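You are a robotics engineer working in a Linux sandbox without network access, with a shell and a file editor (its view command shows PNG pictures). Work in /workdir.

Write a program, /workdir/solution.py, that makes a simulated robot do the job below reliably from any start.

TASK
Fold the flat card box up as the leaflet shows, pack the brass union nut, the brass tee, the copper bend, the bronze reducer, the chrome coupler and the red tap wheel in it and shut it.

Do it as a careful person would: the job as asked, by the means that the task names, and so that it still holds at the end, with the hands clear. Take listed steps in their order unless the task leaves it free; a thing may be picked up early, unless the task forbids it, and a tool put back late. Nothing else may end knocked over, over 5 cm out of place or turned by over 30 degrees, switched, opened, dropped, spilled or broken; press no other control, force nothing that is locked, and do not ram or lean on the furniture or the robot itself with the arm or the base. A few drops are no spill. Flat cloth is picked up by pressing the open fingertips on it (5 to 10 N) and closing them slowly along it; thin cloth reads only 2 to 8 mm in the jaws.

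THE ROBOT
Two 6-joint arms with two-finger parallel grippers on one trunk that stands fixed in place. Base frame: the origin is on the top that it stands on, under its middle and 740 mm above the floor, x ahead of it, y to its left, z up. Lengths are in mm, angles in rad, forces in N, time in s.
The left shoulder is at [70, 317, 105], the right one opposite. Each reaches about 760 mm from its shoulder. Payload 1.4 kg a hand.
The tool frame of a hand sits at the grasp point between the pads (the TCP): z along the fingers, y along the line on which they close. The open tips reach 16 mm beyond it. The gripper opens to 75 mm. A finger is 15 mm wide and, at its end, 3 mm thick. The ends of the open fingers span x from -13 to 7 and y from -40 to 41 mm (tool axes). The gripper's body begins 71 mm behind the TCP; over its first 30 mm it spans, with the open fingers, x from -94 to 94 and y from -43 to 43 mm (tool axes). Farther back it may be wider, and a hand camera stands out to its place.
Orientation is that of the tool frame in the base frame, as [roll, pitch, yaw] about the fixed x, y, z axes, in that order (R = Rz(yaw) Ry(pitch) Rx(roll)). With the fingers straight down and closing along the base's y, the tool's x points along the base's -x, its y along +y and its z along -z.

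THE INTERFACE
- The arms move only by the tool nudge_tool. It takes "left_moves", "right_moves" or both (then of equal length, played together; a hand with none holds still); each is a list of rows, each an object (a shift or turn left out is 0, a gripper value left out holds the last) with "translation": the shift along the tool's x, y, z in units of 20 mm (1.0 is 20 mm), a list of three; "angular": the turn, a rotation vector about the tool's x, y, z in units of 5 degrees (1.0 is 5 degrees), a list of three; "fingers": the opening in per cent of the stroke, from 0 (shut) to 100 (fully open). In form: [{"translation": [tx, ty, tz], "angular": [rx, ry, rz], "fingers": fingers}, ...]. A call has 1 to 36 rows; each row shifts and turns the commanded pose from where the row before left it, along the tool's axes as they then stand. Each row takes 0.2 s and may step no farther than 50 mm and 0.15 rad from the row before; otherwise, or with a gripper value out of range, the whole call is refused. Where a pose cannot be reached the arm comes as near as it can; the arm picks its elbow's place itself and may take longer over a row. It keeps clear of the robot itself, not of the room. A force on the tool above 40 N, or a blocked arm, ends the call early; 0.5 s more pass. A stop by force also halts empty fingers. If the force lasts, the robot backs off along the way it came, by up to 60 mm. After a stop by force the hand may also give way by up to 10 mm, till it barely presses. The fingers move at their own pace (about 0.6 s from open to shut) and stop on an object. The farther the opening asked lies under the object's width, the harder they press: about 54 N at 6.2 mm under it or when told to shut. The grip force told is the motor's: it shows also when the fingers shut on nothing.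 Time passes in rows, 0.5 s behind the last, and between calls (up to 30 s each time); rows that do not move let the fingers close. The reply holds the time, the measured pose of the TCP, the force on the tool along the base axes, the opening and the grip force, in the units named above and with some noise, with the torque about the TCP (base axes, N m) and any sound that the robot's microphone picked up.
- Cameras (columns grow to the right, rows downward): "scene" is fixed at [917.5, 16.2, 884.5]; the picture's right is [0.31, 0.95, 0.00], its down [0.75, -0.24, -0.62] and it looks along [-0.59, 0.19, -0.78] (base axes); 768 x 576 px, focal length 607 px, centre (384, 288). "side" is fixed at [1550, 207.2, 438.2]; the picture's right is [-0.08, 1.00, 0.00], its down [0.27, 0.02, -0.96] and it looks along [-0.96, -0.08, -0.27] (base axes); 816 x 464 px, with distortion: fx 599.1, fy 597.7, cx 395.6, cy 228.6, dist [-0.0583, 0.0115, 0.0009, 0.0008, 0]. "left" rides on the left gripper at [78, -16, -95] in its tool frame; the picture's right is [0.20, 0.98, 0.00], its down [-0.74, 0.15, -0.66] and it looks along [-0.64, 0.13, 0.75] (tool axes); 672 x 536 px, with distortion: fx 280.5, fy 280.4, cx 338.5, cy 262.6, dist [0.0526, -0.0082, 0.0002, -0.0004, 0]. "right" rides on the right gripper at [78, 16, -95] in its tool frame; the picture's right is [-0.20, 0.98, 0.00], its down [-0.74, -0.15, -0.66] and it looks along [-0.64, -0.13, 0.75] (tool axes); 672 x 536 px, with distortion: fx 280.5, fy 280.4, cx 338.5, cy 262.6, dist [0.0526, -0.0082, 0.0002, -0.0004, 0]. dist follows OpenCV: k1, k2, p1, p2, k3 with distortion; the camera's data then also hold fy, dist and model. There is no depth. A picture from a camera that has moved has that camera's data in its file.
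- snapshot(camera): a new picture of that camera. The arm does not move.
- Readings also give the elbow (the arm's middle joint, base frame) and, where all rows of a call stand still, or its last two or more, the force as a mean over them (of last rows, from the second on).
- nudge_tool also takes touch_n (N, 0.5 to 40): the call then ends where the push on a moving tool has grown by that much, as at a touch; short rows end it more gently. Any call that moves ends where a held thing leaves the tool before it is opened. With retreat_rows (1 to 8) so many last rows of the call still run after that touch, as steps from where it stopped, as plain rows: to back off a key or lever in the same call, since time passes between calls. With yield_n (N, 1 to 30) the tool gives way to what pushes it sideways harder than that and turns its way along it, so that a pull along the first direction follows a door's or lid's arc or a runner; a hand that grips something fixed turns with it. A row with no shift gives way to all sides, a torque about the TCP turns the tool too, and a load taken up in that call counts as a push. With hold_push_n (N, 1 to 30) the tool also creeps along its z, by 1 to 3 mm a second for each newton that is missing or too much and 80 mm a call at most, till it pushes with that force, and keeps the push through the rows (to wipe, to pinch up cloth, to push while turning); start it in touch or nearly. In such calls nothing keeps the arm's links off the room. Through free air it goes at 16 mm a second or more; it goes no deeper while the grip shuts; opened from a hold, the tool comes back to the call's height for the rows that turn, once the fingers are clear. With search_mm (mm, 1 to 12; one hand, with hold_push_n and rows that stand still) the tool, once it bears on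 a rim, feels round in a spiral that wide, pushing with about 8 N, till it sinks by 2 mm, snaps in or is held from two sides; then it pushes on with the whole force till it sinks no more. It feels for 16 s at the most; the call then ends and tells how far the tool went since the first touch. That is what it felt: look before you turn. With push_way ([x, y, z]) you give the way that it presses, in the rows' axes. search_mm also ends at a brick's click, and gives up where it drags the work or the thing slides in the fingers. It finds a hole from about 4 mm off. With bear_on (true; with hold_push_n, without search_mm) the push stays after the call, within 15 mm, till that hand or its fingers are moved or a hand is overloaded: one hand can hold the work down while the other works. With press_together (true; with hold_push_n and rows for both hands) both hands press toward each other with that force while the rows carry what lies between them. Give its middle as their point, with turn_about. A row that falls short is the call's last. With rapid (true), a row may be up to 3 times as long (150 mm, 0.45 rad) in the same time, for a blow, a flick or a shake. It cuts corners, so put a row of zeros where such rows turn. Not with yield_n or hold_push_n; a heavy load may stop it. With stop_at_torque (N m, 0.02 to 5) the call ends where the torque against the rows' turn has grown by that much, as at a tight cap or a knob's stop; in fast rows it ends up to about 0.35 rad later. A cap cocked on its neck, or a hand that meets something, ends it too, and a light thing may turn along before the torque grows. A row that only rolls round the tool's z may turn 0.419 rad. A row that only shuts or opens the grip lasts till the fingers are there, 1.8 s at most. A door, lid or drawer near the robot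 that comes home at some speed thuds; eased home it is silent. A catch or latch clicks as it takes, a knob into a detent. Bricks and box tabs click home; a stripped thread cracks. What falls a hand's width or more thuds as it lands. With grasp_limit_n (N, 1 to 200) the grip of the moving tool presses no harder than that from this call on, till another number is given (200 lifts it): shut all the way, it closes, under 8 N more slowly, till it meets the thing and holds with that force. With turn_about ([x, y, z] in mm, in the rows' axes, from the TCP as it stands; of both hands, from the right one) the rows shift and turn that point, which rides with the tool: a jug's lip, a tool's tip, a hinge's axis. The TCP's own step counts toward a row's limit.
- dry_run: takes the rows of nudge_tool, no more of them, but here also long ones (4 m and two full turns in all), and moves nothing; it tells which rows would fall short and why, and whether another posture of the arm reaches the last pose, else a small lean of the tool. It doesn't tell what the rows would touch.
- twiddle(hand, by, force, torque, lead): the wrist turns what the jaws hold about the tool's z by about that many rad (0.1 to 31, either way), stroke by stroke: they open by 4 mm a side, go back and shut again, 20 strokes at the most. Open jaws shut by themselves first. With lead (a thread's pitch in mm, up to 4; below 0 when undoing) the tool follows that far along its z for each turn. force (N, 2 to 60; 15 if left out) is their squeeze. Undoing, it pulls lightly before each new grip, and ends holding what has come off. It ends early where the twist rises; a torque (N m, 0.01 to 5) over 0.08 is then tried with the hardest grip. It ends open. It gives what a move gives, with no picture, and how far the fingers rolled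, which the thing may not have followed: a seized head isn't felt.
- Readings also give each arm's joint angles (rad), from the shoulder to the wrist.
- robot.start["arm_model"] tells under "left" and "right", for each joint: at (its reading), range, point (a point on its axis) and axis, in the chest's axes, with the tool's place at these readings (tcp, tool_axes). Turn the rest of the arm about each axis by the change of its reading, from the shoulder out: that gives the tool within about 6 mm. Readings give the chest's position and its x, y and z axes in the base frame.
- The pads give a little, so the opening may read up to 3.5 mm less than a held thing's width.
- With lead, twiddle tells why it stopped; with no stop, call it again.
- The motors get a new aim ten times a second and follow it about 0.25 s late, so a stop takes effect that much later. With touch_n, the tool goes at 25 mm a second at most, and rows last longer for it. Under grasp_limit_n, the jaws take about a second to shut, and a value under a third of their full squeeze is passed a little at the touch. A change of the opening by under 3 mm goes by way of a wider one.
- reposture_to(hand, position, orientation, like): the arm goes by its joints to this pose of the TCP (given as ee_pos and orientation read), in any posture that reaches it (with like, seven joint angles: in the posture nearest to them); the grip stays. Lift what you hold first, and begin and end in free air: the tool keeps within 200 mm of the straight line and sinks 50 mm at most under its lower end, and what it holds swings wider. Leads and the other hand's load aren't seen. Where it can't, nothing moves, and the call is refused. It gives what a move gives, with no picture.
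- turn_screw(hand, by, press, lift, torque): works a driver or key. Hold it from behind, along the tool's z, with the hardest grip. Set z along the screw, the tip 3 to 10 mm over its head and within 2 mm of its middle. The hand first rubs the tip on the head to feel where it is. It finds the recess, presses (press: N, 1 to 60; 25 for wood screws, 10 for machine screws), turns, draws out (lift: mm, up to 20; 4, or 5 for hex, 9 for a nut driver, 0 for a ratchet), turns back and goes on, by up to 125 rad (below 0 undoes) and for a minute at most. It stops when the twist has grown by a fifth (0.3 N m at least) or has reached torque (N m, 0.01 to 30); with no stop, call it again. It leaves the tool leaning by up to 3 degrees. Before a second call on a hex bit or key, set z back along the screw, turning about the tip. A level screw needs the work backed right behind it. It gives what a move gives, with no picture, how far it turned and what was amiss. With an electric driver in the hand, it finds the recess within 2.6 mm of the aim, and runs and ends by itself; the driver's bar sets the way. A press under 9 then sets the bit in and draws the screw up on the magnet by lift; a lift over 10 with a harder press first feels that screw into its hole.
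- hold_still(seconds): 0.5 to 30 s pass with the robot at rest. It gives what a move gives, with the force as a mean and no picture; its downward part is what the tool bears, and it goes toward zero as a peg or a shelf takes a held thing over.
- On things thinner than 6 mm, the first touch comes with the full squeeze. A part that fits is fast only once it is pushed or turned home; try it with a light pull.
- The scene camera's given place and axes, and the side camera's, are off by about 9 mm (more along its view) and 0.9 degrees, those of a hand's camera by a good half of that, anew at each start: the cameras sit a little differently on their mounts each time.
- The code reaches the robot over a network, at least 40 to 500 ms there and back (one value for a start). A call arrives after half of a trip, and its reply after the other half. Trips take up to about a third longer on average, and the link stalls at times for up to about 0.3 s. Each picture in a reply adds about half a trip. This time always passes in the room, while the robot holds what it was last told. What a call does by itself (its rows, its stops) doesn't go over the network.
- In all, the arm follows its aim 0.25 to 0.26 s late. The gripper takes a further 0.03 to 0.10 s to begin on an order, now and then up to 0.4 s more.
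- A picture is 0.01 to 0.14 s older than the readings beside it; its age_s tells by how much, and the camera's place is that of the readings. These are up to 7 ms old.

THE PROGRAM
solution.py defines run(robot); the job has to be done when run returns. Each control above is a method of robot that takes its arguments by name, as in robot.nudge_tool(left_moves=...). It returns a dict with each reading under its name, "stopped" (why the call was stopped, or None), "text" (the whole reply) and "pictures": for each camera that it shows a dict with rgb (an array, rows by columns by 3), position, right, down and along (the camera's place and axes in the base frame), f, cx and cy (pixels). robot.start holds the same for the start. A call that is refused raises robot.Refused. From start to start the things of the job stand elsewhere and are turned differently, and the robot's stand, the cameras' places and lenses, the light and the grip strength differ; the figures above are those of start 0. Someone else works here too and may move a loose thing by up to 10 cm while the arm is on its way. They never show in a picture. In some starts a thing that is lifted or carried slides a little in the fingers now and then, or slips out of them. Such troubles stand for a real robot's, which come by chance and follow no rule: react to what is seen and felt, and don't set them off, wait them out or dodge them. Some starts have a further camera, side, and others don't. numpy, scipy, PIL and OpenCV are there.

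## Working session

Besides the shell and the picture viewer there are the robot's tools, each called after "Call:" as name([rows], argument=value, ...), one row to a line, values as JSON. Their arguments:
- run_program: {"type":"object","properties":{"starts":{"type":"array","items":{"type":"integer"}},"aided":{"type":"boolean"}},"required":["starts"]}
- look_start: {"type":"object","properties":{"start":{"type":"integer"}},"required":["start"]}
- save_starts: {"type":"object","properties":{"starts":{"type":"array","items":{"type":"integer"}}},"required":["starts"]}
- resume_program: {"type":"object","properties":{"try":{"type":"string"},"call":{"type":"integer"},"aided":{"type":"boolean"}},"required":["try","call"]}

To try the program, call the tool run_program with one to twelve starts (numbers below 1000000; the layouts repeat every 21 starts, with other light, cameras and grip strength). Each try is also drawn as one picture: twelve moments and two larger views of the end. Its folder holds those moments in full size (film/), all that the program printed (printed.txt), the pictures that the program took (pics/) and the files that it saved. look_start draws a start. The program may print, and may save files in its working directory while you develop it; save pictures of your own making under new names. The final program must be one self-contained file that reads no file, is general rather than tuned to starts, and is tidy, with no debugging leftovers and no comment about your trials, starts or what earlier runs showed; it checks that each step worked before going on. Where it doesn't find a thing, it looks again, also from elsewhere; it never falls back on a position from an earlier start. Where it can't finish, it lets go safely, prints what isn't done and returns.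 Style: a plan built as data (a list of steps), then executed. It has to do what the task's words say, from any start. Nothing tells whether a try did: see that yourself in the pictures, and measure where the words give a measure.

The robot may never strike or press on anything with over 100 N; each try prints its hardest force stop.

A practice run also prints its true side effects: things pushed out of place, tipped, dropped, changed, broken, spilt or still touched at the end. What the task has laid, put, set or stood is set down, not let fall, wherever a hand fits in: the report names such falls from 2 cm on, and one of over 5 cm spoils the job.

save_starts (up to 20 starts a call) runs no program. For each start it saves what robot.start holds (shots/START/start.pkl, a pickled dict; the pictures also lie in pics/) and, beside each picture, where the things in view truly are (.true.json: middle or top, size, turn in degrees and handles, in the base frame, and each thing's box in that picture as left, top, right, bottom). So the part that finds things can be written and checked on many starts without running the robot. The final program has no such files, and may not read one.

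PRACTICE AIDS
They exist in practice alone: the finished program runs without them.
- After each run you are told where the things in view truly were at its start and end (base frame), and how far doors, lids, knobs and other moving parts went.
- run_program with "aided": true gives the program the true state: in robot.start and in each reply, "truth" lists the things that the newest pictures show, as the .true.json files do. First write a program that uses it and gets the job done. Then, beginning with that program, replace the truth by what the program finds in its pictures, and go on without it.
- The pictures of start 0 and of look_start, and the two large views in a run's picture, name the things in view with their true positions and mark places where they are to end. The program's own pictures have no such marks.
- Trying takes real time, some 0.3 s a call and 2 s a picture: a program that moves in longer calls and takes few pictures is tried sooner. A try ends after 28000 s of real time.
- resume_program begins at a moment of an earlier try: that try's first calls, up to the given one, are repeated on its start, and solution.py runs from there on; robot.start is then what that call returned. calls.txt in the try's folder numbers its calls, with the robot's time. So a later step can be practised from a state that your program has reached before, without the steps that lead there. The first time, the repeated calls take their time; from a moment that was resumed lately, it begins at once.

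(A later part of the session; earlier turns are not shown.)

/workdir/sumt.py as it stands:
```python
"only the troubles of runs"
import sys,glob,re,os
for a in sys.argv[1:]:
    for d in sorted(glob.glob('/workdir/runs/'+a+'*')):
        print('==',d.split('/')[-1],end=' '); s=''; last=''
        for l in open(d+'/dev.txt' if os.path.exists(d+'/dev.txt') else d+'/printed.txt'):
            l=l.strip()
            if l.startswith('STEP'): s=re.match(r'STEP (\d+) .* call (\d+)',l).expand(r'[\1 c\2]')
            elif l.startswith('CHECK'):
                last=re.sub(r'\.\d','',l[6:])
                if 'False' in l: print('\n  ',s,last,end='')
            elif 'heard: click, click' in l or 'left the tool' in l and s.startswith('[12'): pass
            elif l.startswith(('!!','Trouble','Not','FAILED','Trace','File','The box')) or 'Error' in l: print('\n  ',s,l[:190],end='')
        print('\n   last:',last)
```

Call:
run_program(starts=[2017,2018,2019,2021,2023,2024,2025,2026,2027], aided=true)

```text
start 2017: the program ran to its end; ended at 837 s after 490 calls; force stops 0; side effects: none; picture: runs/083_start2017/film.png
truly, at the start (base frame, mm): flat card box middle [272.0, 98.0, 2.0], turned 25.0 degrees; brass union nut middle [571.0, 439.0, 12.0], turned -113.0 degrees; flat card box inside top [271.0, 99.0, 3.0], turned 25.0 degrees; brass tee middle [546.0, 382.0, 14.0], turned -113.0 degrees; copper bend middle [520.0, 317.0, 13.0], turned -113.0 degrees; bronze reducer middle [636.0, 412.0, 14.0], turned -113.0 degrees; chrome coupler middle [612.0, 354.0, 14.0], turned -113.0 degrees; red tap wheel middle [588.0, 297.0, 13.0], turned -113.0 degrees; pink t-shirt middle [359.0, 524.0, 34.0], its own corners (two of the hem, then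 the upper outer ends) [[415.0, 462.0, 2.0], [349.0, 503.0, 1.0], [419.0, 604.0, 1.0], [353.0, 428.0, 3.0]], the middle of its top edge [334.0, 625.0, 2.0], 17% lying open; flat card box inner wall middle [333.0, -32.0, 2.0], turned to 0.0 degrees (shut 90.0, open 0.0); flat card box lid flap middle [161.0, 333.0, 2.0], turned to 0.0 degrees (shut 90.0, open 0.0); flat card box wall top middle [322.0, -9.0, 2.0], turned to -0.0 degrees (shut 90.0, open 0.0); flat card box right lid wing middle [293.0, 308.0, 2.0], turned to 0.0 degrees (shut 90.0, open 0.0); flat card box left front ear middle [205.0, -38.0, 2.0], turned to -0.0 degrees (shut 90.0, open 0.0); flat card box front wall middle [311.0, 15.0, 2.0], turned to -0.0 degrees (shut 90.0, open 0.0); flat card box lid middle [196.0, 259.0, 2.0], turned to -0.0 degrees (shut 90.0, open 0.0)
truly, at the end (base frame, mm): flat card box middle [276.0, 8.0, 2.0], turned 1.0 degrees; brass union nut middle [221.0, 45.0, 11.0], turned 132.0 degrees; flat card box inside top [275.0, 10.0, 3.0], turned 1.0 degrees; brass tee middle [273.0, 46.0, 13.0], turned 91.0 degrees; copper bend middle [326.0, 37.0, 12.0], turned 179.0 degrees; bronze reducer middle [222.0, -3.0, 13.0], turned 150.0 degrees; chrome coupler middle [273.0, -2.0, 13.0], turned 179.0 degrees; red tap wheel middle [325.0, 0.0, 12.0], turned 141.0 degrees; pink t-shirt middle [359.0, 524.0, 34.0], its own corners (two of the hem, then the upper outer ends) [[415.0, 462.0, 2.0], [349.0, 503.0, 1.0], [419.0, 604.0, 1.0], [353.0, 428.0, 3.0]], the middle of its top edge [334.0, 625.0, 2.0], 17% lying open; fittings tray middle [584.0, 359.0, 6.0], turned -114.0 degrees; flat card box right back ear middle [346.0, 74.0, 24.0], turned to 92.6 degrees (shut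 90.0, open 0.0); flat card box back wall middle [275.0, 78.0, 24.0], turned to 87.8 degrees (shut 90.0, open 0.0); flat card box left back ear middle [203.0, 72.0, 24.0], turned to 92.4 degrees (shut 90.0, open 0.0); flat card box wall top middle [276.0, -58.0, 47.0], turned to 87.2 degrees (shut 90.0, open 0.0); flat card box right front ear middle [344.0, -57.0, 24.0], turned to 89.6 degrees (shut 90.0, open 0.0); flat card box front wall middle [276.0, -61.0, 24.0], turned to 89.3 degrees (shut 90.0, open 0.0)
truly, parts that move: flat card box inner wall turns from 90 (shut) to 0 (open) degrees: 0 at the start, 0 to 109.9 on the way, 91.9 at the end; flat card box lid flap turns from 90 (shut) to 0 (open) degrees: 0 at the start, 0 to 108.2 on the way, 84.5 at the end; flat card box wall top turns from 90 (shut) to 0 (open) degrees: -0 at the start, -0 to 97.6 on the way, 87.2 at the end; flat card box right lid wing turns from 90 (shut) to 0 (open) degrees: 0 at the start, 0 to 168.8 on the way, 94.9 at the end; flat card box left front ear turns from 90 (shut) to 0 (open) degrees: -0 at the start, -5.9 to 146.2 on the way, 89.6 at the end; flat card box front wall turns from 90 (shut) to 0 (open) degrees: -0 at the start, -0.7 to 92.2 on the way, 89.3 at the end; flat card box lid turns from 90 (shut) to 0 (open) degrees: -0 at the start, -1.6 to 95.2 on the way, 95.2 at the end; flat card box right front ear turns from 90 (shut) to 0 (open) degrees: -0 at the start, -1.9 to 152 on the way, 89.6 at the end
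END 33 call 490 t 837 real 1612 mem 618

start 2018: the program ran to its end; ended at 840 s after 489 calls; force stops 0; side effects: none; picture: runs/083_start2018/film.png
truly, at the start (base frame, mm): flat card box middle [251.0, 76.0, 2.0], turned 38.0 degrees; brass union nut middle [429.0, 251.0, 12.0], turned -39.0 degrees; flat card box inside top [250.0, 77.0, 3.0], turned 38.0 degrees; brass tee middle [476.0, 211.0, 14.0], turned -39.0 degrees; copper bend middle [531.0, 168.0, 13.0], turned -39.0 degrees; bronze reducer middle [473.0, 306.0, 14.0], turned -39.0 degrees; chrome coupler middle [521.0, 267.0, 14.0], turned -39.0 degrees; red tap wheel middle [569.0, 228.0, 13.0], turned -39.0 degrees; fittings tray middle [501.0, 242.0, 6.0], turned -39.0 degrees; flat card box right back ear middle [289.0, 221.0, 2.0], turned to 0.0 degrees (shut 90.0, open 0.0); flat card box right side middle [345.0, 149.0, 2.0], turned to 0.0 degrees (shut 90.0, open 0.0); flat card box right lid wing middle [226.0, 285.0, 2.0], turned to 0.0 degrees (shut 90.0, open 0.0); pink t-shirt middle [326.0, 487.0, 35.0], its own corners (two of the hem, then the upper outer ends) [[380.0, 427.0, 2.0], [313.0, 468.0, 1.0], [384.0, 568.0, 1.0], [317.0, 393.0, 3.0]], the middle of its top edge [298.0, 589.0, 2.0], 17% lying open; flat card box right front ear middle [403.0, 74.0, 2.0], turned to -0.0 degrees (shut 90.0, open 0.0); flat card box back wall middle [195.0, 148.0, 2.0], turned to -0.0 degrees (shut 90.0, open 0.0); flat card box inner wall middle [339.0, -37.0, 2.0], turned to 0.0 degrees (shut 90.0, open 0.0)
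truly, at the end (base frame, mm): flat card box middle [267.0, 5.0, 2.0], turned 2.0 degrees; brass union nut middle [213.0, 36.0, 11.0], turned -150.0 degrees; flat card box inside top [267.0, 7.0, 3.0], turned 2.0 degrees; brass tee middle [265.0, 40.0, 13.0], turned -90.0 degrees; copper bend middle [318.0, 34.0, 12.0], turned -88.0 degrees; bronze reducer middle [214.0, -3.0, 13.0], turned -144.0 degrees; chrome coupler middle [267.0, -9.0, 13.0], turned -90.0 degrees; red tap wheel middle [317.0, -5.0, 12.0], turned -135.0 degrees; pink t-shirt middle [326.0, 487.0, 35.0], its own corners (two of the hem, then the upper outer ends) [[380.0, 427.0, 2.0], [313.0, 468.0, 1.0], [384.0, 568.0, 1.0], [317.0, 393.0, 3.0]], the middle of its top edge [298.0, 589.0, 2.0], 17% lying open; fittings tray middle [500.0, 236.0, 6.0], turned -39.0 degrees; flat card box right back ear middle [337.0, 70.0, 24.0], turned to 95.8 degrees (shut 90.0, open 0.0); flat card box back wall middle [265.0, 75.0, 24.0], turned to 88.3 degrees (shut 90.0, open 0.0); flat card box wall top middle [269.0, -61.0, 47.0], turned to 87.7 degrees (shut 90.0, open 0.0); flat card box right front ear middle [337.0, -59.0, 24.0], turned to 89.6 degrees (shut 90.0, open 0.0); flat card box front wall middle [269.0, -64.0, 24.0], turned to 89.4 degrees (shut 90.0, open 0.0); flat card box left back ear middle [194.0, 66.0, 24.0], turned to 96.5 degrees (shut 90.0, open 0.0)
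truly, parts that move: flat card box right back ear turns from 90 (shut) to 0 (open) degrees: 0 at the start, -1.2 to 172 on the way, 95.8 at the end; flat card box right side turns from 90 (shut) to 0 (open) degrees: 0 at the start, 0 to 135.6 on the way, 89.1 at the end; flat card box right lid wing turns from 90 (shut) to 0 (open) degrees: 0 at the start, 0 to 169 on the way, 94.9 at the end; flat card box right front ear turns from 90 (shut) to 0 (open) degrees: -0 at the start, -2.4 to 150.7 on the way, 89.6 at the end; flat card box back wall turns from 90 (shut) to 0 (open) degrees: -0 at the start, -1.2 to 90.8 on the way, 88.3 at the end; flat card box inner wall turns from 90 (shut) to 0 (open) degrees: 0 at the start, 0 to 110 on the way, 91.6 at the end; flat card box wall top turns from 90 (shut) to 0 (open) degrees: -0 at the start, -0 to 98.2 on the way, 87.7 at the end; flat card box lid turns from 90 (shut) to 0 (open) degrees: -0 at the start, -1.6 to 94.3 on the way, 94.3 at the end
END 33 call 489 t 840 real 1623 mem 621

start 2019: the program ran to its end; ended at 795 s after 491 calls; force stops 0; side effects: none; picture: runs/083_start2019/film.png
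truly, at the start (base frame, mm): flat card box middle [226.0, 109.0, 2.0], turned 52.0 degrees; brass union nut middle [406.0, 317.0, 12.0], turned -44.0 degrees; flat card box inside top [225.0, 110.0, 3.0], turned 52.0 degrees; brass tee middle [449.0, 272.0, 14.0], turned -44.0 degrees; copper bend middle [501.0, 225.0, 13.0], turned -44.0 degrees; bronze reducer middle [455.0, 367.0, 14.0], turned -44.0 degrees; chrome coupler middle [499.0, 324.0, 14.0], turned -44.0 degrees; red tap wheel middle [544.0, 280.0, 13.0], turned -44.0 degrees; fittings tray middle [477.0, 301.0, 6.0], turned -44.0 degrees; flat card box right side middle [300.0, 203.0, 2.0], turned to 0.0 degrees (shut 90.0, open 0.0); flat card box right front ear middle [374.0, 145.0, 2.0], turned to -0.0 degrees (shut 90.0, open 0.0); flat card box right back ear middle [228.0, 259.0, 2.0], turned to 0.0 degrees (shut 90.0, open 0.0); pink t-shirt middle [326.0, 487.0, 35.0], its own corners (two of the hem, then the upper outer ends) [[380.0, 427.0, 2.0], [313.0, 468.0, 1.0], [384.0, 568.0, 1.0], [317.0, 393.0, 3.0]], the middle of its top edge [298.0, 589.0, 2.0], 17% lying open; flat card box right lid wing middle [150.0, 306.0, 2.0], turned to 0.0 degrees (shut 90.0, open 0.0); flat card box front wall middle [299.0, 52.0, 2.0], turned to -0.0 degrees (shut 90.0, open 0.0); flat card box wall top middle [319.0, 37.0, 2.0], turned to -0.0 degrees (shut 90.0, open 0.0)
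truly, at the end (base frame, mm): flat card box middle [265.0, -1.0, 2.0], turned 1.0 degrees; brass union nut middle [215.0, 25.0, 11.0], turned -149.0 degrees; flat card box inside top [265.0, 1.0, 3.0], turned 1.0 degrees; brass tee middle [263.0, 34.0, 13.0], turned -90.0 degrees; copper bend middle [314.0, 30.0, 12.0], turned -89.0 degrees; bronze reducer middle [211.0, -15.0, 13.0], turned -150.0 degrees; chrome coupler middle [263.0, -16.0, 13.0], turned -89.0 degrees; red tap wheel middle [314.0, -14.0, 12.0], turned -142.0 degrees; pink t-shirt middle [326.0, 487.0, 35.0], its own corners (two of the hem, then the upper outer ends) [[380.0, 427.0, 2.0], [313.0, 468.0, 1.0], [384.0, 568.0, 1.0], [317.0, 393.0, 3.0]], the middle of its top edge [298.0, 589.0, 2.0], 17% lying open; fittings tray middle [480.0, 292.0, 6.0], turned -44.0 degrees; flat card box right back ear middle [336.0, 63.0, 24.0], turned to 96.3 degrees (shut 90.0, open 0.0); flat card box back wall middle [264.0, 69.0, 24.0], turned to 88.4 degrees (shut 90.0, open 0.0); flat card box wall top middle [266.0, -67.0, 47.0], turned to 86.8 degrees (shut 90.0, open 0.0); flat card box right front ear middle [334.0, -66.0, 24.0], turned to 89.6 degrees (shut 90.0, open 0.0); flat card box front wall middle [266.0, -70.0, 24.0], turned to 89.4 degrees (shut 90.0, open 0.0); flat card box inner wall middle [266.0, -63.0, 25.0], turned to 92.3 degrees (shut 90.0, open 0.0)
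truly, parts that move: flat card box right side turns from 90 (shut) to 0 (open) degrees: 0 at the start, 0 to 135.6 on the way, 89.1 at the end; flat card box right front ear turns from 90 (shut) to 0 (open) degrees: -0 at the start, -2.5 to 148.6 on the way, 89.6 at the end; flat card box right back ear turns from 90 (shut) to 0 (open) degrees: 0 at the start, -2.4 to 172 on the way, 96.3 at the end; flat card box right lid wing turns from 90 (shut) to 0 (open) degrees: 0 at the start, 0 to 164.2 on the way, 91.9 at the end; flat card box front wall turns from 90 (shut) to 0 (open) degrees: -0 at the start, -0.2 to 91.9 on the way, 89.4 at the end; flat card box wall top turns from 90 (shut) to 0 (open) degrees: -0 at the start, -0 to 98 on the way, 86.8 at the end; flat card box left front ear turns from 90 (shut) to 0 (open) degrees: -0 at the start, -9.4 to 146.1 on the way, 89.6 at the end; flat card box back wall turns from 90 (shut) to 0 (open) degrees: -0 at the start, -1.6 to 90.8 on the way, 88.4 at the end
END 33 call 491 t 795 real 1544 mem 599

start 2021: the program ran to its end; ended at 1027 s after 563 calls; force stops 0; side effects: none; picture: runs/083_start2021/film.png
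truly, at the start (base frame, mm): flat card box middle [237.0, 87.0, 2.0], turned 55.0 degrees; brass union nut middle [442.0, 268.0, 12.0], turned -14.0 degrees; flat card box inside top [235.0, 88.0, 3.0], turned 55.0 degrees; brass tee middle [502.0, 252.0, 14.0], turned -14.0 degrees; copper bend middle [570.0, 237.0, 13.0], turned -14.0 degrees; bronze reducer middle [459.0, 336.0, 14.0], turned -14.0 degrees; chrome coupler middle [519.0, 321.0, 14.0], turned -14.0 degrees; red tap wheel middle [579.0, 307.0, 13.0], turned -14.0 degrees; pink t-shirt middle [323.0, 489.0, 34.0], its own corners (two of the hem, then the upper outer ends) [[380.0, 427.0, 2.0], [313.0, 468.0, 1.0], [384.0, 568.0, 1.0], [317.0, 393.0, 3.0]], the middle of its top edge [298.0, 589.0, 2.0], 17% lying open; flat card box left front ear middle [246.0, -65.0, 2.0], turned to -0.0 degrees (shut 90.0, open 0.0); flat card box inner wall middle [354.0, 5.0, 2.0], turned to 0.0 degrees (shut 90.0, open 0.0); flat card box wall top middle [333.0, 19.0, 2.0], turned to -0.0 degrees (shut 90.0, open 0.0); flat card box right lid wing middle [150.0, 280.0, 2.0], turned to 0.0 degrees (shut 90.0, open 0.0); flat card box front wall middle [312.0, 34.0, 2.0], turned to -0.0 degrees (shut 90.0, open 0.0); flat card box left side middle [168.0, -11.0, 2.0], turned to 0.0 degrees (shut 90.0, open 0.0); flat card box right back ear middle [230.0, 236.0, 2.0], turned to 0.0 degrees (shut 90.0, open 0.0)
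truly, at the end (base frame, mm): flat card box middle [268.0, 0.0, 2.0], turned 2.0 degrees; brass union nut middle [213.0, 27.0, 11.0], turned -105.0 degrees; flat card box inside top [268.0, 1.0, 3.0], turned 2.0 degrees; brass tee middle [264.0, 36.0, 13.0], turned -89.0 degrees; copper bend middle [315.0, 30.0, 12.0], turned -87.0 degrees; bronze reducer middle [209.0, -18.0, 13.0], turned -104.0 degrees; chrome coupler middle [262.0, -18.0, 13.0], turned -88.0 degrees; red tap wheel middle [315.0, -9.0, 12.0], turned -110.0 degrees; pink t-shirt middle [323.0, 489.0, 34.0], its own corners (two of the hem, then the upper outer ends) [[380.0, 427.0, 2.0], [313.0, 468.0, 1.0], [384.0, 568.0, 1.0], [317.0, 393.0, 3.0]], the middle of its top edge [298.0, 589.0, 2.0], 17% lying open; fittings tray middle [514.0, 284.0, 6.0], turned -13.0 degrees; flat card box right back ear middle [336.0, 67.0, 24.0], turned to 91.2 degrees (shut 90.0, open 0.0); flat card box back wall middle [265.0, 70.0, 24.0], turned to 87.6 degrees (shut 90.0, open 0.0); flat card box wall top middle [270.0, -66.0, 47.0], turned to 87.5 degrees (shut 90.0, open 0.0); flat card box right front ear middle [338.0, -64.0, 24.0], turned to 89.6 degrees (shut 90.0, open 0.0); flat card box front wall middle [270.0, -70.0, 24.0], turned to 89.4 degrees (shut 90.0, open 0.0); flat card box inner wall middle [270.0, -63.0, 25.0], turned to 92.1 degrees (shut 90.0, open 0.0)
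truly, parts that move: flat card box left front ear turns from 90 (shut) to 0 (open) degrees: -0 at the start, -2.2 to 148.9 on the way, 89.6 at the end; flat card box inner wall turns from 90 (shut) to 0 (open) degrees: 0 at the start, 0 to 109.9 on the way, 92.1 at the end; flat card box wall top turns from 90 (shut) to 0 (open) degrees: -0 at the start, -0 to 98.2 on the way, 87.5 at the end; flat card box right lid wing turns from 90 (shut) to 0 (open) degrees: 0 at the start, 0 to 166.6 on the way, 94.1 at the end; flat card box front wall turns from 90 (shut) to 0 (open) degrees: -0 at the start, -0.4 to 91.9 on the way, 89.4 at the end; flat card box left side turns from 90 (shut) to 0 (open) degrees: 0 at the start, 0 to 135.4 on the way, 89.1 at the end; flat card box right back ear turns from 90 (shut) to 0 (open) degrees: 0 at the start, -2.6 to 172 on the way, 91.2 at the end; flat card box right side turns from 90 (shut) to 0 (open) degrees: 0 at the start, 0 to 135.7 on the way, 89.1 at the end
END 33 call 563 t 1027 real 1809 mem 600

start 2023: the program ran to its end; ended at 901 s after 494 calls; force stops 0; side effects: none; picture: runs/083_start2023/film.png
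truly, at the start (base frame, mm): flat card box middle [224.0, 87.0, 2.0], turned 27.0 degrees; brass union nut middle [450.0, 295.0, 12.0], turned -51.0 degrees; flat card box inside top [223.0, 88.0, 3.0], turned 27.0 degrees; brass tee middle [488.0, 245.0, 14.0], turned -51.0 degrees; copper bend middle [533.0, 192.0, 13.0], turned -51.0 degrees; bronze reducer middle [504.0, 339.0, 14.0], turned -51.0 degrees; chrome coupler middle [543.0, 291.0, 14.0], turned -51.0 degrees; red tap wheel middle [582.0, 242.0, 13.0], turned -51.0 degrees; fittings tray middle [519.0, 270.0, 6.0], turned -51.0 degrees; flat card box right back ear middle [289.0, 222.0, 2.0], turned to 0.0 degrees (shut 90.0, open 0.0); flat card box right lid wing middle [240.0, 298.0, 2.0], turned to 0.0 degrees (shut 90.0, open 0.0); flat card box right side middle [331.0, 140.0, 2.0], turned to 0.0 degrees (shut 90.0, open 0.0); pink t-shirt middle [326.0, 487.0, 35.0], its own corners (two of the hem, then the upper outer ends) [[380.0, 427.0, 2.0], [313.0, 468.0, 1.0], [384.0, 568.0, 1.0], [317.0, 393.0, 3.0]], the middle of its top edge [298.0, 589.0, 2.0], 17% lying open; flat card box right front ear middle [373.0, 56.0, 2.0], turned to -0.0 degrees (shut 90.0, open 0.0); flat card box back wall middle [183.0, 169.0, 2.0], turned to -0.0 degrees (shut 90.0, open 0.0); flat card box lid middle [144.0, 246.0, 2.0], turned to -0.0 degrees (shut 90.0, open 0.0)
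truly, at the end (base frame, mm): flat card box middle [259.0, -7.0, 2.0], turned 1.0 degrees; brass union nut middle [208.0, 23.0, 11.0], turned -150.0 degrees; flat card box inside top [259.0, -5.0, 3.0], turned 1.0 degrees; brass tee middle [259.0, 30.0, 13.0], turned -91.0 degrees; copper bend middle [309.0, 20.0, 12.0], turned -92.0 degrees; bronze reducer middle [214.0, -9.0, 20.0], turned -155.0 degrees; chrome coupler middle [256.0, -12.0, 13.0], turned 178.0 degrees; red tap wheel middle [263.0, -45.0, 12.0], turned 136.0 degrees; pink t-shirt middle [326.0, 487.0, 35.0], its own corners (two of the hem, then the upper outer ends) [[380.0, 427.0, 2.0], [313.0, 468.0, 1.0], [384.0, 568.0, 1.0], [317.0, 393.0, 3.0]], the middle of its top edge [298.0, 589.0, 2.0], 17% lying open; fittings tray middle [519.0, 270.0, 6.0], turned -51.0 degrees; flat card box right back ear middle [329.0, 59.0, 24.0], turned to 92.8 degrees (shut 90.0, open 0.0); flat card box back wall middle [258.0, 63.0, 24.0], turned to 87.9 degrees (shut 90.0, open 0.0); flat card box wall top middle [261.0, -73.0, 47.0], turned to 90.9 degrees (shut 90.0, open 0.0); flat card box right front ear middle [329.0, -71.0, 24.0], turned to 89.6 degrees (shut 90.0, open 0.0); flat card box front wall middle [261.0, -76.0, 24.0], turned to 89.4 degrees (shut 90.0, open 0.0); flat card box inner wall middle [261.0, -70.0, 24.0], turned to 89.6 degrees (shut 90.0, open 0.0)
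truly, parts that move: flat card box right back ear turns from 90 (shut) to 0 (open) degrees: 0 at the start, -1.3 to 172 on the way, 92.8 at the end; flat card box right lid wing turns from 90 (shut) to 0 (open) degrees: 0 at the start, 0 to 167.3 on the way, 94.5 at the end; flat card box right side turns from 90 (shut) to 0 (open) degrees: 0 at the start, 0 to 135.3 on the way, 89.4 at the end; flat card box right front ear turns from 90 (shut) to 0 (open) degrees: -0 at the start, -2 to 153 on the way, 89.6 at the end; flat card box back wall turns from 90 (shut) to 0 (open) degrees: -0 at the start, -4.7 to 90.9 on the way, 87.9 at the end; flat card box lid turns from 90 (shut) to 0 (open) degrees: -0 at the start, -0.3 to 94.9 on the way, 94.9 at the end; flat card box inner wall turns from 90 (shut) to 0 (open) degrees: 0 at the start, 0 to 108.4 on the way, 89.6 at the end; flat card box lid flap turns from 90 (shut) to 0 (open) degrees: 0 at the start, 0 to 107.9 on the way, 83.1 at the end
END 33 call 494 t 901 real 1626 mem 599

start 2024: the program ran to its end; ended at 791 s after 491 calls; force stops 1, the hardest at 40 N; side effects: none; picture: runs/083_start2024/film.png
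truly, at the start (base frame, mm): flat card box middle [207.0, 99.0, 2.0], turned 24.0 degrees; brass union nut middle [535.0, 226.0, 12.0], turned 146.0 degrees; flat card box inside top [206.0, 100.0, 3.0], turned 24.0 degrees; brass tee middle [484.0, 262.0, 14.0], turned 146.0 degrees; copper bend middle [425.0, 299.0, 13.0], turned 146.0 degrees; bronze reducer middle [496.0, 168.0, 14.0], turned 146.0 degrees; chrome coupler middle [444.0, 202.0, 14.0], turned 146.0 degrees; red tap wheel middle [393.0, 237.0, 13.0], turned 146.0 degrees; fittings tray middle [462.0, 229.0, 6.0], turned 146.0 degrees; flat card box right back ear middle [279.0, 230.0, 2.0], turned to 0.0 degrees (shut 90.0, open 0.0); flat card box right lid wing middle [234.0, 308.0, 2.0], turned to 0.0 degrees (shut 90.0, open 0.0); flat card box right side middle [316.0, 147.0, 2.0], turned to 0.0 degrees (shut 90.0, open 0.0); pink t-shirt middle [326.0, 487.0, 35.0], its own corners (two of the hem, then the upper outer ends) [[380.0, 427.0, 2.0], [313.0, 468.0, 1.0], [384.0, 568.0, 1.0], [317.0, 393.0, 3.0]], the middle of its top edge [298.0, 589.0, 2.0], 17% lying open; flat card box right front ear middle [354.0, 60.0, 2.0], turned to -0.0 degrees (shut 90.0, open 0.0); flat card box back wall middle [170.0, 183.0, 2.0], turned to -0.0 degrees (shut 90.0, open 0.0); flat card box lid middle [135.0, 262.0, 2.0], turned to -0.0 degrees (shut 90.0, open 0.0)
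truly, at the end (base frame, mm): flat card box middle [272.0, 5.0, 2.0], turned 1.0 degrees; brass union nut middle [220.0, 33.0, 11.0], turned 33.0 degrees; flat card box inside top [272.0, 7.0, 3.0], turned 1.0 degrees; brass tee middle [271.0, 37.0, 13.0], turned 89.0 degrees; copper bend middle [313.0, 40.0, 12.0], turned 145.0 degrees; bronze reducer middle [219.0, -9.0, 13.0], turned 62.0 degrees; chrome coupler middle [269.0, -5.0, 13.0], turned 91.0 degrees; red tap wheel middle [324.0, -3.0, 12.0], turned 57.0 degrees; pink t-shirt middle [326.0, 487.0, 35.0], its own corners (two of the hem, then the upper outer ends) [[380.0, 427.0, 2.0], [313.0, 468.0, 1.0], [384.0, 568.0, 1.0], [317.0, 393.0, 3.0]], the middle of its top edge [298.0, 589.0, 2.0], 17% lying open; fittings tray middle [460.0, 222.0, 6.0], turned 148.0 degrees; flat card box right back ear middle [342.0, 71.0, 24.0], turned to 93.0 degrees (shut 90.0, open 0.0); flat card box back wall middle [271.0, 75.0, 24.0], turned to 87.9 degrees (shut 90.0, open 0.0); flat card box right front ear middle [341.0, -59.0, 24.0], turned to 89.6 degrees (shut 90.0, open 0.0); flat card box wall top middle [273.0, -61.0, 47.0], turned to 87.5 degrees (shut 90.0, open 0.0); flat card box front wall middle [273.0, -64.0, 24.0], turned to 89.4 degrees (shut 90.0, open 0.0); flat card box left back ear middle [200.0, 69.0, 24.0], turned to 92.8 degrees (shut 90.0, open 0.0)
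truly, parts that move: flat card box right back ear turns from 90 (shut) to 0 (open) degrees: 0 at the start, -1 to 171.5 on the way, 93 at the end; flat card box right lid wing turns from 90 (shut) to 0 (open) degrees: 0 at the start, 0 to 169 on the way, 86.9 at the end; flat card box right side turns from 90 (shut) to 0 (open) degrees: 0 at the start, 0 to 136.5 on the way, 89 at the end; flat card box right front ear turns from 90 (shut) to 0 (open) degrees: -0 at the start, -4.2 to 150.5 on the way, 89.6 at the end; flat card box back wall turns from 90 (shut) to 0 (open) degrees: -0 at the start, -3.7 to 90.8 on the way, 87.9 at the end; flat card box lid turns from 90 (shut) to 0 (open) degrees: -0 at the start, -2.7 to 95 on the way, 95 at the end; flat card box inner wall turns from 90 (shut) to 0 (open) degrees: 0 at the start, 0 to 108.8 on the way, 92.3 at the end; flat card box lid flap turns from 90 (shut) to 0 (open) degrees: 0 at the start, 0 to 108.3 on the way, 83.7 at the end
END 33 call 491 t 791 real 1563 mem 622

start 2025: the program ran to its end; ended at 802 s after 484 calls; force stops 0; side effects: none; picture: runs/083_start2025/film.png
truly, at the start (base frame, mm): flat card box middle [192.0, 91.0, 2.0], turned 50.0 degrees; brass union nut middle [486.0, 177.0, 12.0], turned 35.0 degrees; flat card box inside top [190.0, 92.0, 3.0], turned 50.0 degrees; brass tee middle [537.0, 211.0, 14.0], turned 35.0 degrees; copper bend middle [594.0, 253.0, 13.0], turned 35.0 degrees; bronze reducer middle [445.0, 234.0, 14.0], turned 35.0 degrees; chrome coupler middle [496.0, 270.0, 14.0], turned 35.0 degrees; red tap wheel middle [546.0, 305.0, 13.0], turned 35.0 degrees; fittings tray middle [514.0, 243.0, 6.0], turned 35.0 degrees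; pink t-shirt middle [291.0, 452.0, 35.0], its own corners (two of the hem, then the upper outer ends) [[344.0, 392.0, 2.0], [278.0, 432.0, 1.0], [349.0, 533.0, 1.0], [282.0, 357.0, 3.0]], the middle of its top edge [263.0, 554.0, 2.0], 17% lying open; flat card box right side middle [267.0, 183.0, 2.0], turned to 0.0 degrees (shut 90.0, open 0.0); flat card box right front ear middle [340.0, 123.0, 2.0], turned to -0.0 degrees (shut 90.0, open 0.0); flat card box right back ear middle [197.0, 241.0, 2.0], turned to 0.0 degrees (shut 90.0, open 0.0); flat card box right lid wing middle [121.0, 290.0, 2.0], turned to 0.0 degrees (shut 90.0, open 0.0); flat card box front wall middle [262.0, 33.0, 2.0], turned to -0.0 degrees (shut 90.0, open 0.0); flat card box wall top middle [282.0, 16.0, 2.0], turned to -0.0 degrees (shut 90.0, open 0.0)
truly, at the end (base frame, mm): flat card box middle [259.0, -1.0, 2.0], turned 1.0 degrees; brass union nut middle [205.0, 31.0, 11.0], turned -56.0 degrees; flat card box inside top [259.0, 1.0, 3.0], turned 1.0 degrees; brass tee middle [259.0, 32.0, 13.0], turned -92.0 degrees; copper bend middle [307.0, 28.0, 12.0], turned -88.0 degrees; bronze reducer middle [205.0, -23.0, 13.0], turned -43.0 degrees; chrome coupler middle [256.0, -22.0, 13.0], turned -94.0 degrees; red tap wheel middle [308.0, -10.0, 12.0], turned -74.0 degrees; pink t-shirt middle [291.0, 452.0, 35.0], its own corners (two of the hem, then the upper outer ends) [[344.0, 392.0, 2.0], [278.0, 432.0, 1.0], [349.0, 533.0, 1.0], [282.0, 357.0, 3.0]], the middle of its top edge [263.0, 554.0, 2.0], 17% lying open; fittings tray middle [518.0, 239.0, 6.0], turned 35.0 degrees; flat card box right back ear middle [330.0, 64.0, 24.0], turned to 94.5 degrees (shut 90.0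, open 0.0); flat card box back wall middle [258.0, 69.0, 24.0], turned to 88.0 degrees (shut 90.0, open 0.0); flat card box right front ear middle [328.0, -66.0, 24.0], turned to 89.6 degrees (shut 90.0, open 0.0); flat card box wall top middle [260.0, -67.0, 47.0], turned to 89.2 degrees (shut 90.0, open 0.0); flat card box front wall middle [260.0, -70.0, 24.0], turned to 89.4 degrees (shut 90.0, open 0.0); flat card box inner wall middle [260.0, -64.0, 25.0], turned to 91.1 degrees (shut 90.0, open 0.0)
truly, parts that move: flat card box right side turns from 90 (shut) to 0 (open) degrees: 0 at the start, 0 to 135 on the way, 89.2 at the end; flat card box right front ear turns from 90 (shut) to 0 (open) degrees: -0 at the start, -1.4 to 148 on the way, 89.6 at the end; flat card box right back ear turns from 90 (shut) to 0 (open) degrees: 0 at the start, -1.4 to 172 on the way, 94.5 at the end; flat card box right lid wing turns from 90 (shut) to 0 (open) degrees: 0 at the start, 0 to 168.1 on the way, 94.1 at the end; flat card box front wall turns from 90 (shut) to 0 (open) degrees: -0 at the start, -0.5 to 91.5 on the way, 89.4 at the end; flat card box wall top turns from 90 (shut) to 0 (open) degrees: -0 at the start, -0 to 98.7 on the way, 89.2 at the end; flat card box inner wall turns from 90 (shut) to 0 (open) degrees: 0 at the start, 0 to 107.9 on the way, 91.1 at the end; flat card box left front ear turns from 90 (shut) to 0 (open) degrees: -0 at the start, -11.4 to 147.9 on the way, 89.6 at the end
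END 33 call 484 t 802 real 1513 mem 615

start 2026: the program ran to its end; ended at 24 s after 14 calls; force stops 0; side effects: none; picture: runs/083_start2026/film.png
truly, at the start (base frame, mm): flat card box middle [214.0, 62.0, 2.0], turned 64.0 degrees; brass union nut middle [478.0, 380.0, 12.0], turned -125.0 degrees; flat card box inside top [213.0, 63.0, 3.0], turned 64.0 degrees; brass tee middle [442.0, 330.0, 14.0], turned -125.0 degrees; copper bend middle [403.0, 271.0, 13.0], turned -125.0 degrees; bronze reducer middle [536.0, 340.0, 14.0], turned -125.0 degrees; chrome coupler middle [501.0, 289.0, 14.0], turned -125.0 degrees; red tap wheel middle [466.0, 238.0, 13.0], turned -125.0 degrees; fittings tray middle [474.0, 307.0, 6.0], turned -125.0 degrees; pink t-shirt middle [291.0, 452.0, 35.0], its own corners (two of the hem, then the upper outer ends) [[344.0, 392.0, 2.0], [278.0, 432.0, 1.0], [349.0, 533.0, 1.0], [282.0, 357.0, 3.0]], the middle of its top edge [263.0, 554.0, 2.0], 17% lying open; flat card box right front ear middle [351.0, 127.0, 2.0], turned to -0.0 degrees (shut 90.0, open 0.0); flat card box right side middle [266.0, 169.0, 2.0], turned to 0.0 degrees (shut 90.0, open 0.0); flat card box right back ear middle [184.0, 209.0, 2.0], turned to 0.0 degrees (shut 90.0, open 0.0); flat card box left front ear middle [247.0, -86.0, 2.0], turned to -0.0 degrees (shut 90.0, open 0.0); flat card box front wall middle [297.0, 22.0, 2.0], turned to -0.0 degrees (shut 90.0, open 0.0); flat card box wall top middle [320.0, 10.0, 2.0], turned to -0.0 degrees (shut 90.0, open 0.0)
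truly, at the end (base frame, mm): flat card box middle [214.0, 62.0, 2.0], turned 64.0 degrees; brass union nut middle [478.0, 380.0, 12.0], turned -125.0 degrees; flat card box inside top [213.0, 63.0, 3.0], turned 64.0 degrees; brass tee middle [442.0, 330.0, 14.0], turned -125.0 degrees; copper bend middle [403.0, 271.0, 13.0], turned -125.0 degrees; bronze reducer middle [536.0, 340.0, 14.0], turned -125.0 degrees; chrome coupler middle [501.0, 289.0, 14.0], turned -125.0 degrees; red tap wheel middle [466.0, 238.0, 13.0], turned -125.0 degrees; pink t-shirt middle [291.0, 452.0, 35.0], its own corners (two of the hem, then the upper outer ends) [[344.0, 392.0, 2.0], [278.0, 432.0, 1.0], [349.0, 533.0, 1.0], [282.0, 357.0, 3.0]], the middle of its top edge [263.0, 554.0, 2.0], 17% lying open; fittings tray middle [474.0, 307.0, 6.0], turned -125.0 degrees; flat card box right side middle [266.0, 169.0, 2.0], turned to 0.0 degrees (shut 90.0, open 0.0); flat card box right back ear middle [184.0, 209.0, 2.0], turned to 0.0 degrees (shut 90.0, open 0.0); flat card box right front ear middle [351.0, 127.0, 2.0], turned to -0.0 degrees (shut 90.0, open 0.0); flat card box right lid wing middle [99.0, 239.0, 2.0], turned to 0.0 degrees (shut 90.0, open 0.0); flat card box left front ear middle [247.0, -86.0, 2.0], turned to -0.0 degrees (shut 90.0, open 0.0); flat card box back wall middle [132.0, 102.0, 2.0], turned to -0.0 degrees (shut 90.0, open 0.0)
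truly, parts that move: flat card box right front ear turns from 90 (shut) to 0 (open) degrees: -0 at the start, -0 to -0 on the way, -0 at the end; flat card box right side turns from 90 (shut) to 0 (open) degrees: 0 at the start, 0 to 0 on the way, 0 at the end; flat card box right back ear turns from 90 (shut) to 0 (open) degrees: 0 at the start, 0 to 0 on the way, 0 at the end; flat card box left front ear turns from 90 (shut) to 0 (open) degrees: -0 at the start, -0 to -0 on the way, -0 at the end; flat card box front wall turns from 90 (shut) to 0 (open) degrees: -0 at the start, -0 to -0 on the way, -0 at the end; flat card box wall top turns from 90 (shut) to 0 (open) degrees: -0 at the start, -0 to -0 on the way, -0 at the end; flat card box inner wall turns from 90 (shut) to 0 (open) degrees: 0 at the start, 0 to 0 on the way, 0 at the end; flat card box right lid wing turns from 90 (shut) to 0 (open) degrees: 0 at the start, 0 to 0 on the way, 0 at the end
END 1 call 14 t 24 real 38 mem 157

start 2027: the program ran to its end; ended at 1012 s after 482 calls; force stops 0; side effects: none; picture: runs/083_start2027/film.png
truly, at the start (base frame, mm): flat card box middle [245.0, 71.0, 2.0], turned 38.0 degrees; brass union nut middle [503.0, 412.0, 12.0], turned -74.0 degrees; flat card box inside top [243.0, 72.0, 3.0], turned 38.0 degrees; brass tee middle [518.0, 352.0, 14.0], turned -74.0 degrees; copper bend middle [538.0, 285.0, 13.0], turned -75.0 degrees; bronze reducer middle [570.0, 431.0, 14.0], turned -74.0 degrees; chrome coupler middle [587.0, 371.0, 14.0], turned -74.0 degrees; red tap wheel middle [604.0, 311.0, 13.0], turned -74.0 degrees; pink t-shirt middle [321.0, 493.0, 33.0], its own corners (two of the hem, then the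 upper outer ends) [[380.0, 426.0, 2.0], [313.0, 468.0, 1.0], [384.0, 568.0, 1.0], [317.0, 393.0, 3.0]], the middle of its top edge [299.0, 590.0, 2.0], 17% lying open; flat card box inner wall middle [332.0, -43.0, 2.0], turned to 0.0 degrees (shut 90.0, open 0.0); flat card box wall top middle [317.0, -22.0, 2.0], turned to -0.0 degrees (shut 90.0, open 0.0); flat card box left front ear middle [208.0, -77.0, 2.0], turned to -0.0 degrees (shut 90.0, open 0.0); flat card box front wall middle [301.0, -2.0, 2.0], turned to -0.0 degrees (shut 90.0, open 0.0); flat card box right lid wing middle [220.0, 280.0, 2.0], turned to 0.0 degrees (shut 90.0, open 0.0); flat card box right front ear middle [396.0, 69.0, 2.0], turned to -0.0 degrees (shut 90.0, open 0.0); flat card box lid flap middle [85.0, 276.0, 2.0], turned to 0.0 degrees (shut 90.0, open 0.0)
truly, at the end (base frame, mm): flat card box middle [258.0, -3.0, 2.0], turned 0.0 degrees; brass union nut middle [204.0, 28.0, 11.0], turned 162.0 degrees; flat card box inside top [258.0, -2.0, 3.0], turned 0.0 degrees; brass tee middle [256.0, 25.0, 13.0], turned 178.0 degrees; copper bend middle [308.0, 20.0, 12.0], turned 175.0 degrees; bronze reducer middle [203.0, -9.0, 13.0], turned 176.0 degrees; chrome coupler middle [257.0, -18.0, 13.0], turned 179.0 degrees; red tap wheel middle [307.0, -19.0, 12.0], turned -179.0 degrees; pink t-shirt middle [321.0, 493.0, 33.0], its own corners (two of the hem, then the upper outer ends) [[380.0, 426.0, 2.0], [313.0, 468.0, 1.0], [384.0, 568.0, 1.0], [317.0, 393.0, 3.0]], the middle of its top edge [299.0, 590.0, 2.0], 17% lying open; fittings tray middle [565.0, 341.0, 6.0], turned -74.0 degrees; flat card box right back ear middle [329.0, 60.0, 24.0], turned to 95.1 degrees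 (shut 90.0, open 0.0); flat card box back wall middle [257.0, 67.0, 24.0], turned to 88.1 degrees (shut 90.0, open 0.0); flat card box right front ear middle [326.0, -69.0, 24.0], turned to 89.6 degrees (shut 90.0, open 0.0); flat card box wall top middle [258.0, -69.0, 47.0], turned to 88.2 degrees (shut 90.0, open 0.0); flat card box front wall middle [258.0, -73.0, 24.0], turned to 89.3 degrees (shut 90.0, open 0.0); flat card box inner wall middle [258.0, -65.0, 25.0], turned to 91.0 degrees (shut 90.0, open 0.0)
truly, parts that move: flat card box inner wall turns from 90 (shut) to 0 (open) degrees: 0 at the start, 0 to 109.1 on the way, 91 at the end; flat card box wall top turns from 90 (shut) to 0 (open) degrees: -0 at the start, -0 to 98.3 on the way, 88.2 at the end; flat card box left front ear turns from 90 (shut) to 0 (open) degrees: -0 at the start, -9.4 to 152.2 on the way, 89.6 at the end; flat card box front wall turns from 90 (shut) to 0 (open) degrees: -0 at the start, -0.3 to 91.8 on the way, 89.3 at the end; flat card box right lid wing turns from 90 (shut) to 0 (open) degrees: 0 at the start, 0 to 169.6 on the way, 96.7 at the end; flat card box right front ear turns from 90 (shut) to 0 (open) degrees: -0 at the start, -1.5 to 152.8 on the way, 89.6 at the end; flat card box lid flap turns from 90 (shut) to 0 (open) degrees: 0 at the start, 0 to 107.7 on the way, 84.9 at the end; flat card box left side turns from 90 (shut) to 0 (open) degrees: 0 at the start, -0.1 to 138.9 on the way, 89.2 at the end
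END 33 call 482 t 1012 real 1761 mem 621
```

```bash
cd /workdir; python3 sumt.py 083 | cut -c1-260; cat runs/083_start2026/dev.txt
```

```text
== 083_start2017 
   last: True bw 89/87 lid 92/95 f 88/84
== 083_start2018 
   last: True bw 89/88 lid 92/94 f 88/85
== 083_start2019 
   last: True bw 89/88 lid 92/94 f 88/85
== 083_start2021 
   [0 c0] Trouble in the step 'find the box': the looks at the blank disagree.
   [0 c0] Trouble in the step 'find the box': the looks at the blank disagree.
   [13 c303] Not yet done: fold the inner wall down.
   last: True bw 89/87 lid 92/95 f 88/84
== 083_start2023 
   last: True bw 89/87 lid 92/94 f 88/83
== 083_start2024 
   [24 c386] !! 398 stopped in row 1 (left hand): the force on the tool passed its limit at 40 N (the readings are from after the stop); the commanded pose is now the measured one
   [24 c386] Trouble in the step 'pack the copper bend': stopped in row 1 (left hand): the force on the tool passed its limit at 40 N (the readings are from after the stop); the commanded pose is now the
   last: True bw 89/87 lid 92/95 f 88/83
== 083_start2025 
   last: True bw 89/88 lid 92/94 f 88/83
== 083_start2026 
   [0 c0] Trouble in the step 'find the box': the box is not to be seen.
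   [0 c0] Trouble in the step 'find the box': the box is not to be seen.
   [0 c0] Trouble in the step 'find the box': the box is not to be seen.
   [0 c0] Trouble in the step 'find the box': the box is not to be seen.
   [0 c0] FAILED the step 'find the box' does not work
   last: 
== 083_start2027 
   last: True bw 89/88 lid 92/94 f 88/84
STEP 0 find the box call 0 t 0 real 0 mem 108
   view 0 s true (-59.4 193.8 19.0) 
     search_box (-44.4 184.2 18.7) q0.12 2.0s
Trouble in the step 'find the box': the box is not to be seen.
   view 1 s true (-59.4 193.8 19.0) 
     search_box (-44.4 184.2 18.7) q0.12 1.6s
Trouble in the step 'find the box': the box is not to be seen.
   view 2 s true (-59.4 193.8 19.0) 
     search_box (-44.4 184.2 18.7) q0.12 1.5s
Trouble in the step 'find the box': the box is not to be seen.
   view 3 s true (-59.4 193.8 19.0) 
     search_box (-44.4 184.2 18.7) q0.12 1.6s
Trouble in the step 'find the box': the box is not to be seen.
FAILED the step 'find the box' does not work
END 1 call 14 t 24 real 38 mem 157
```

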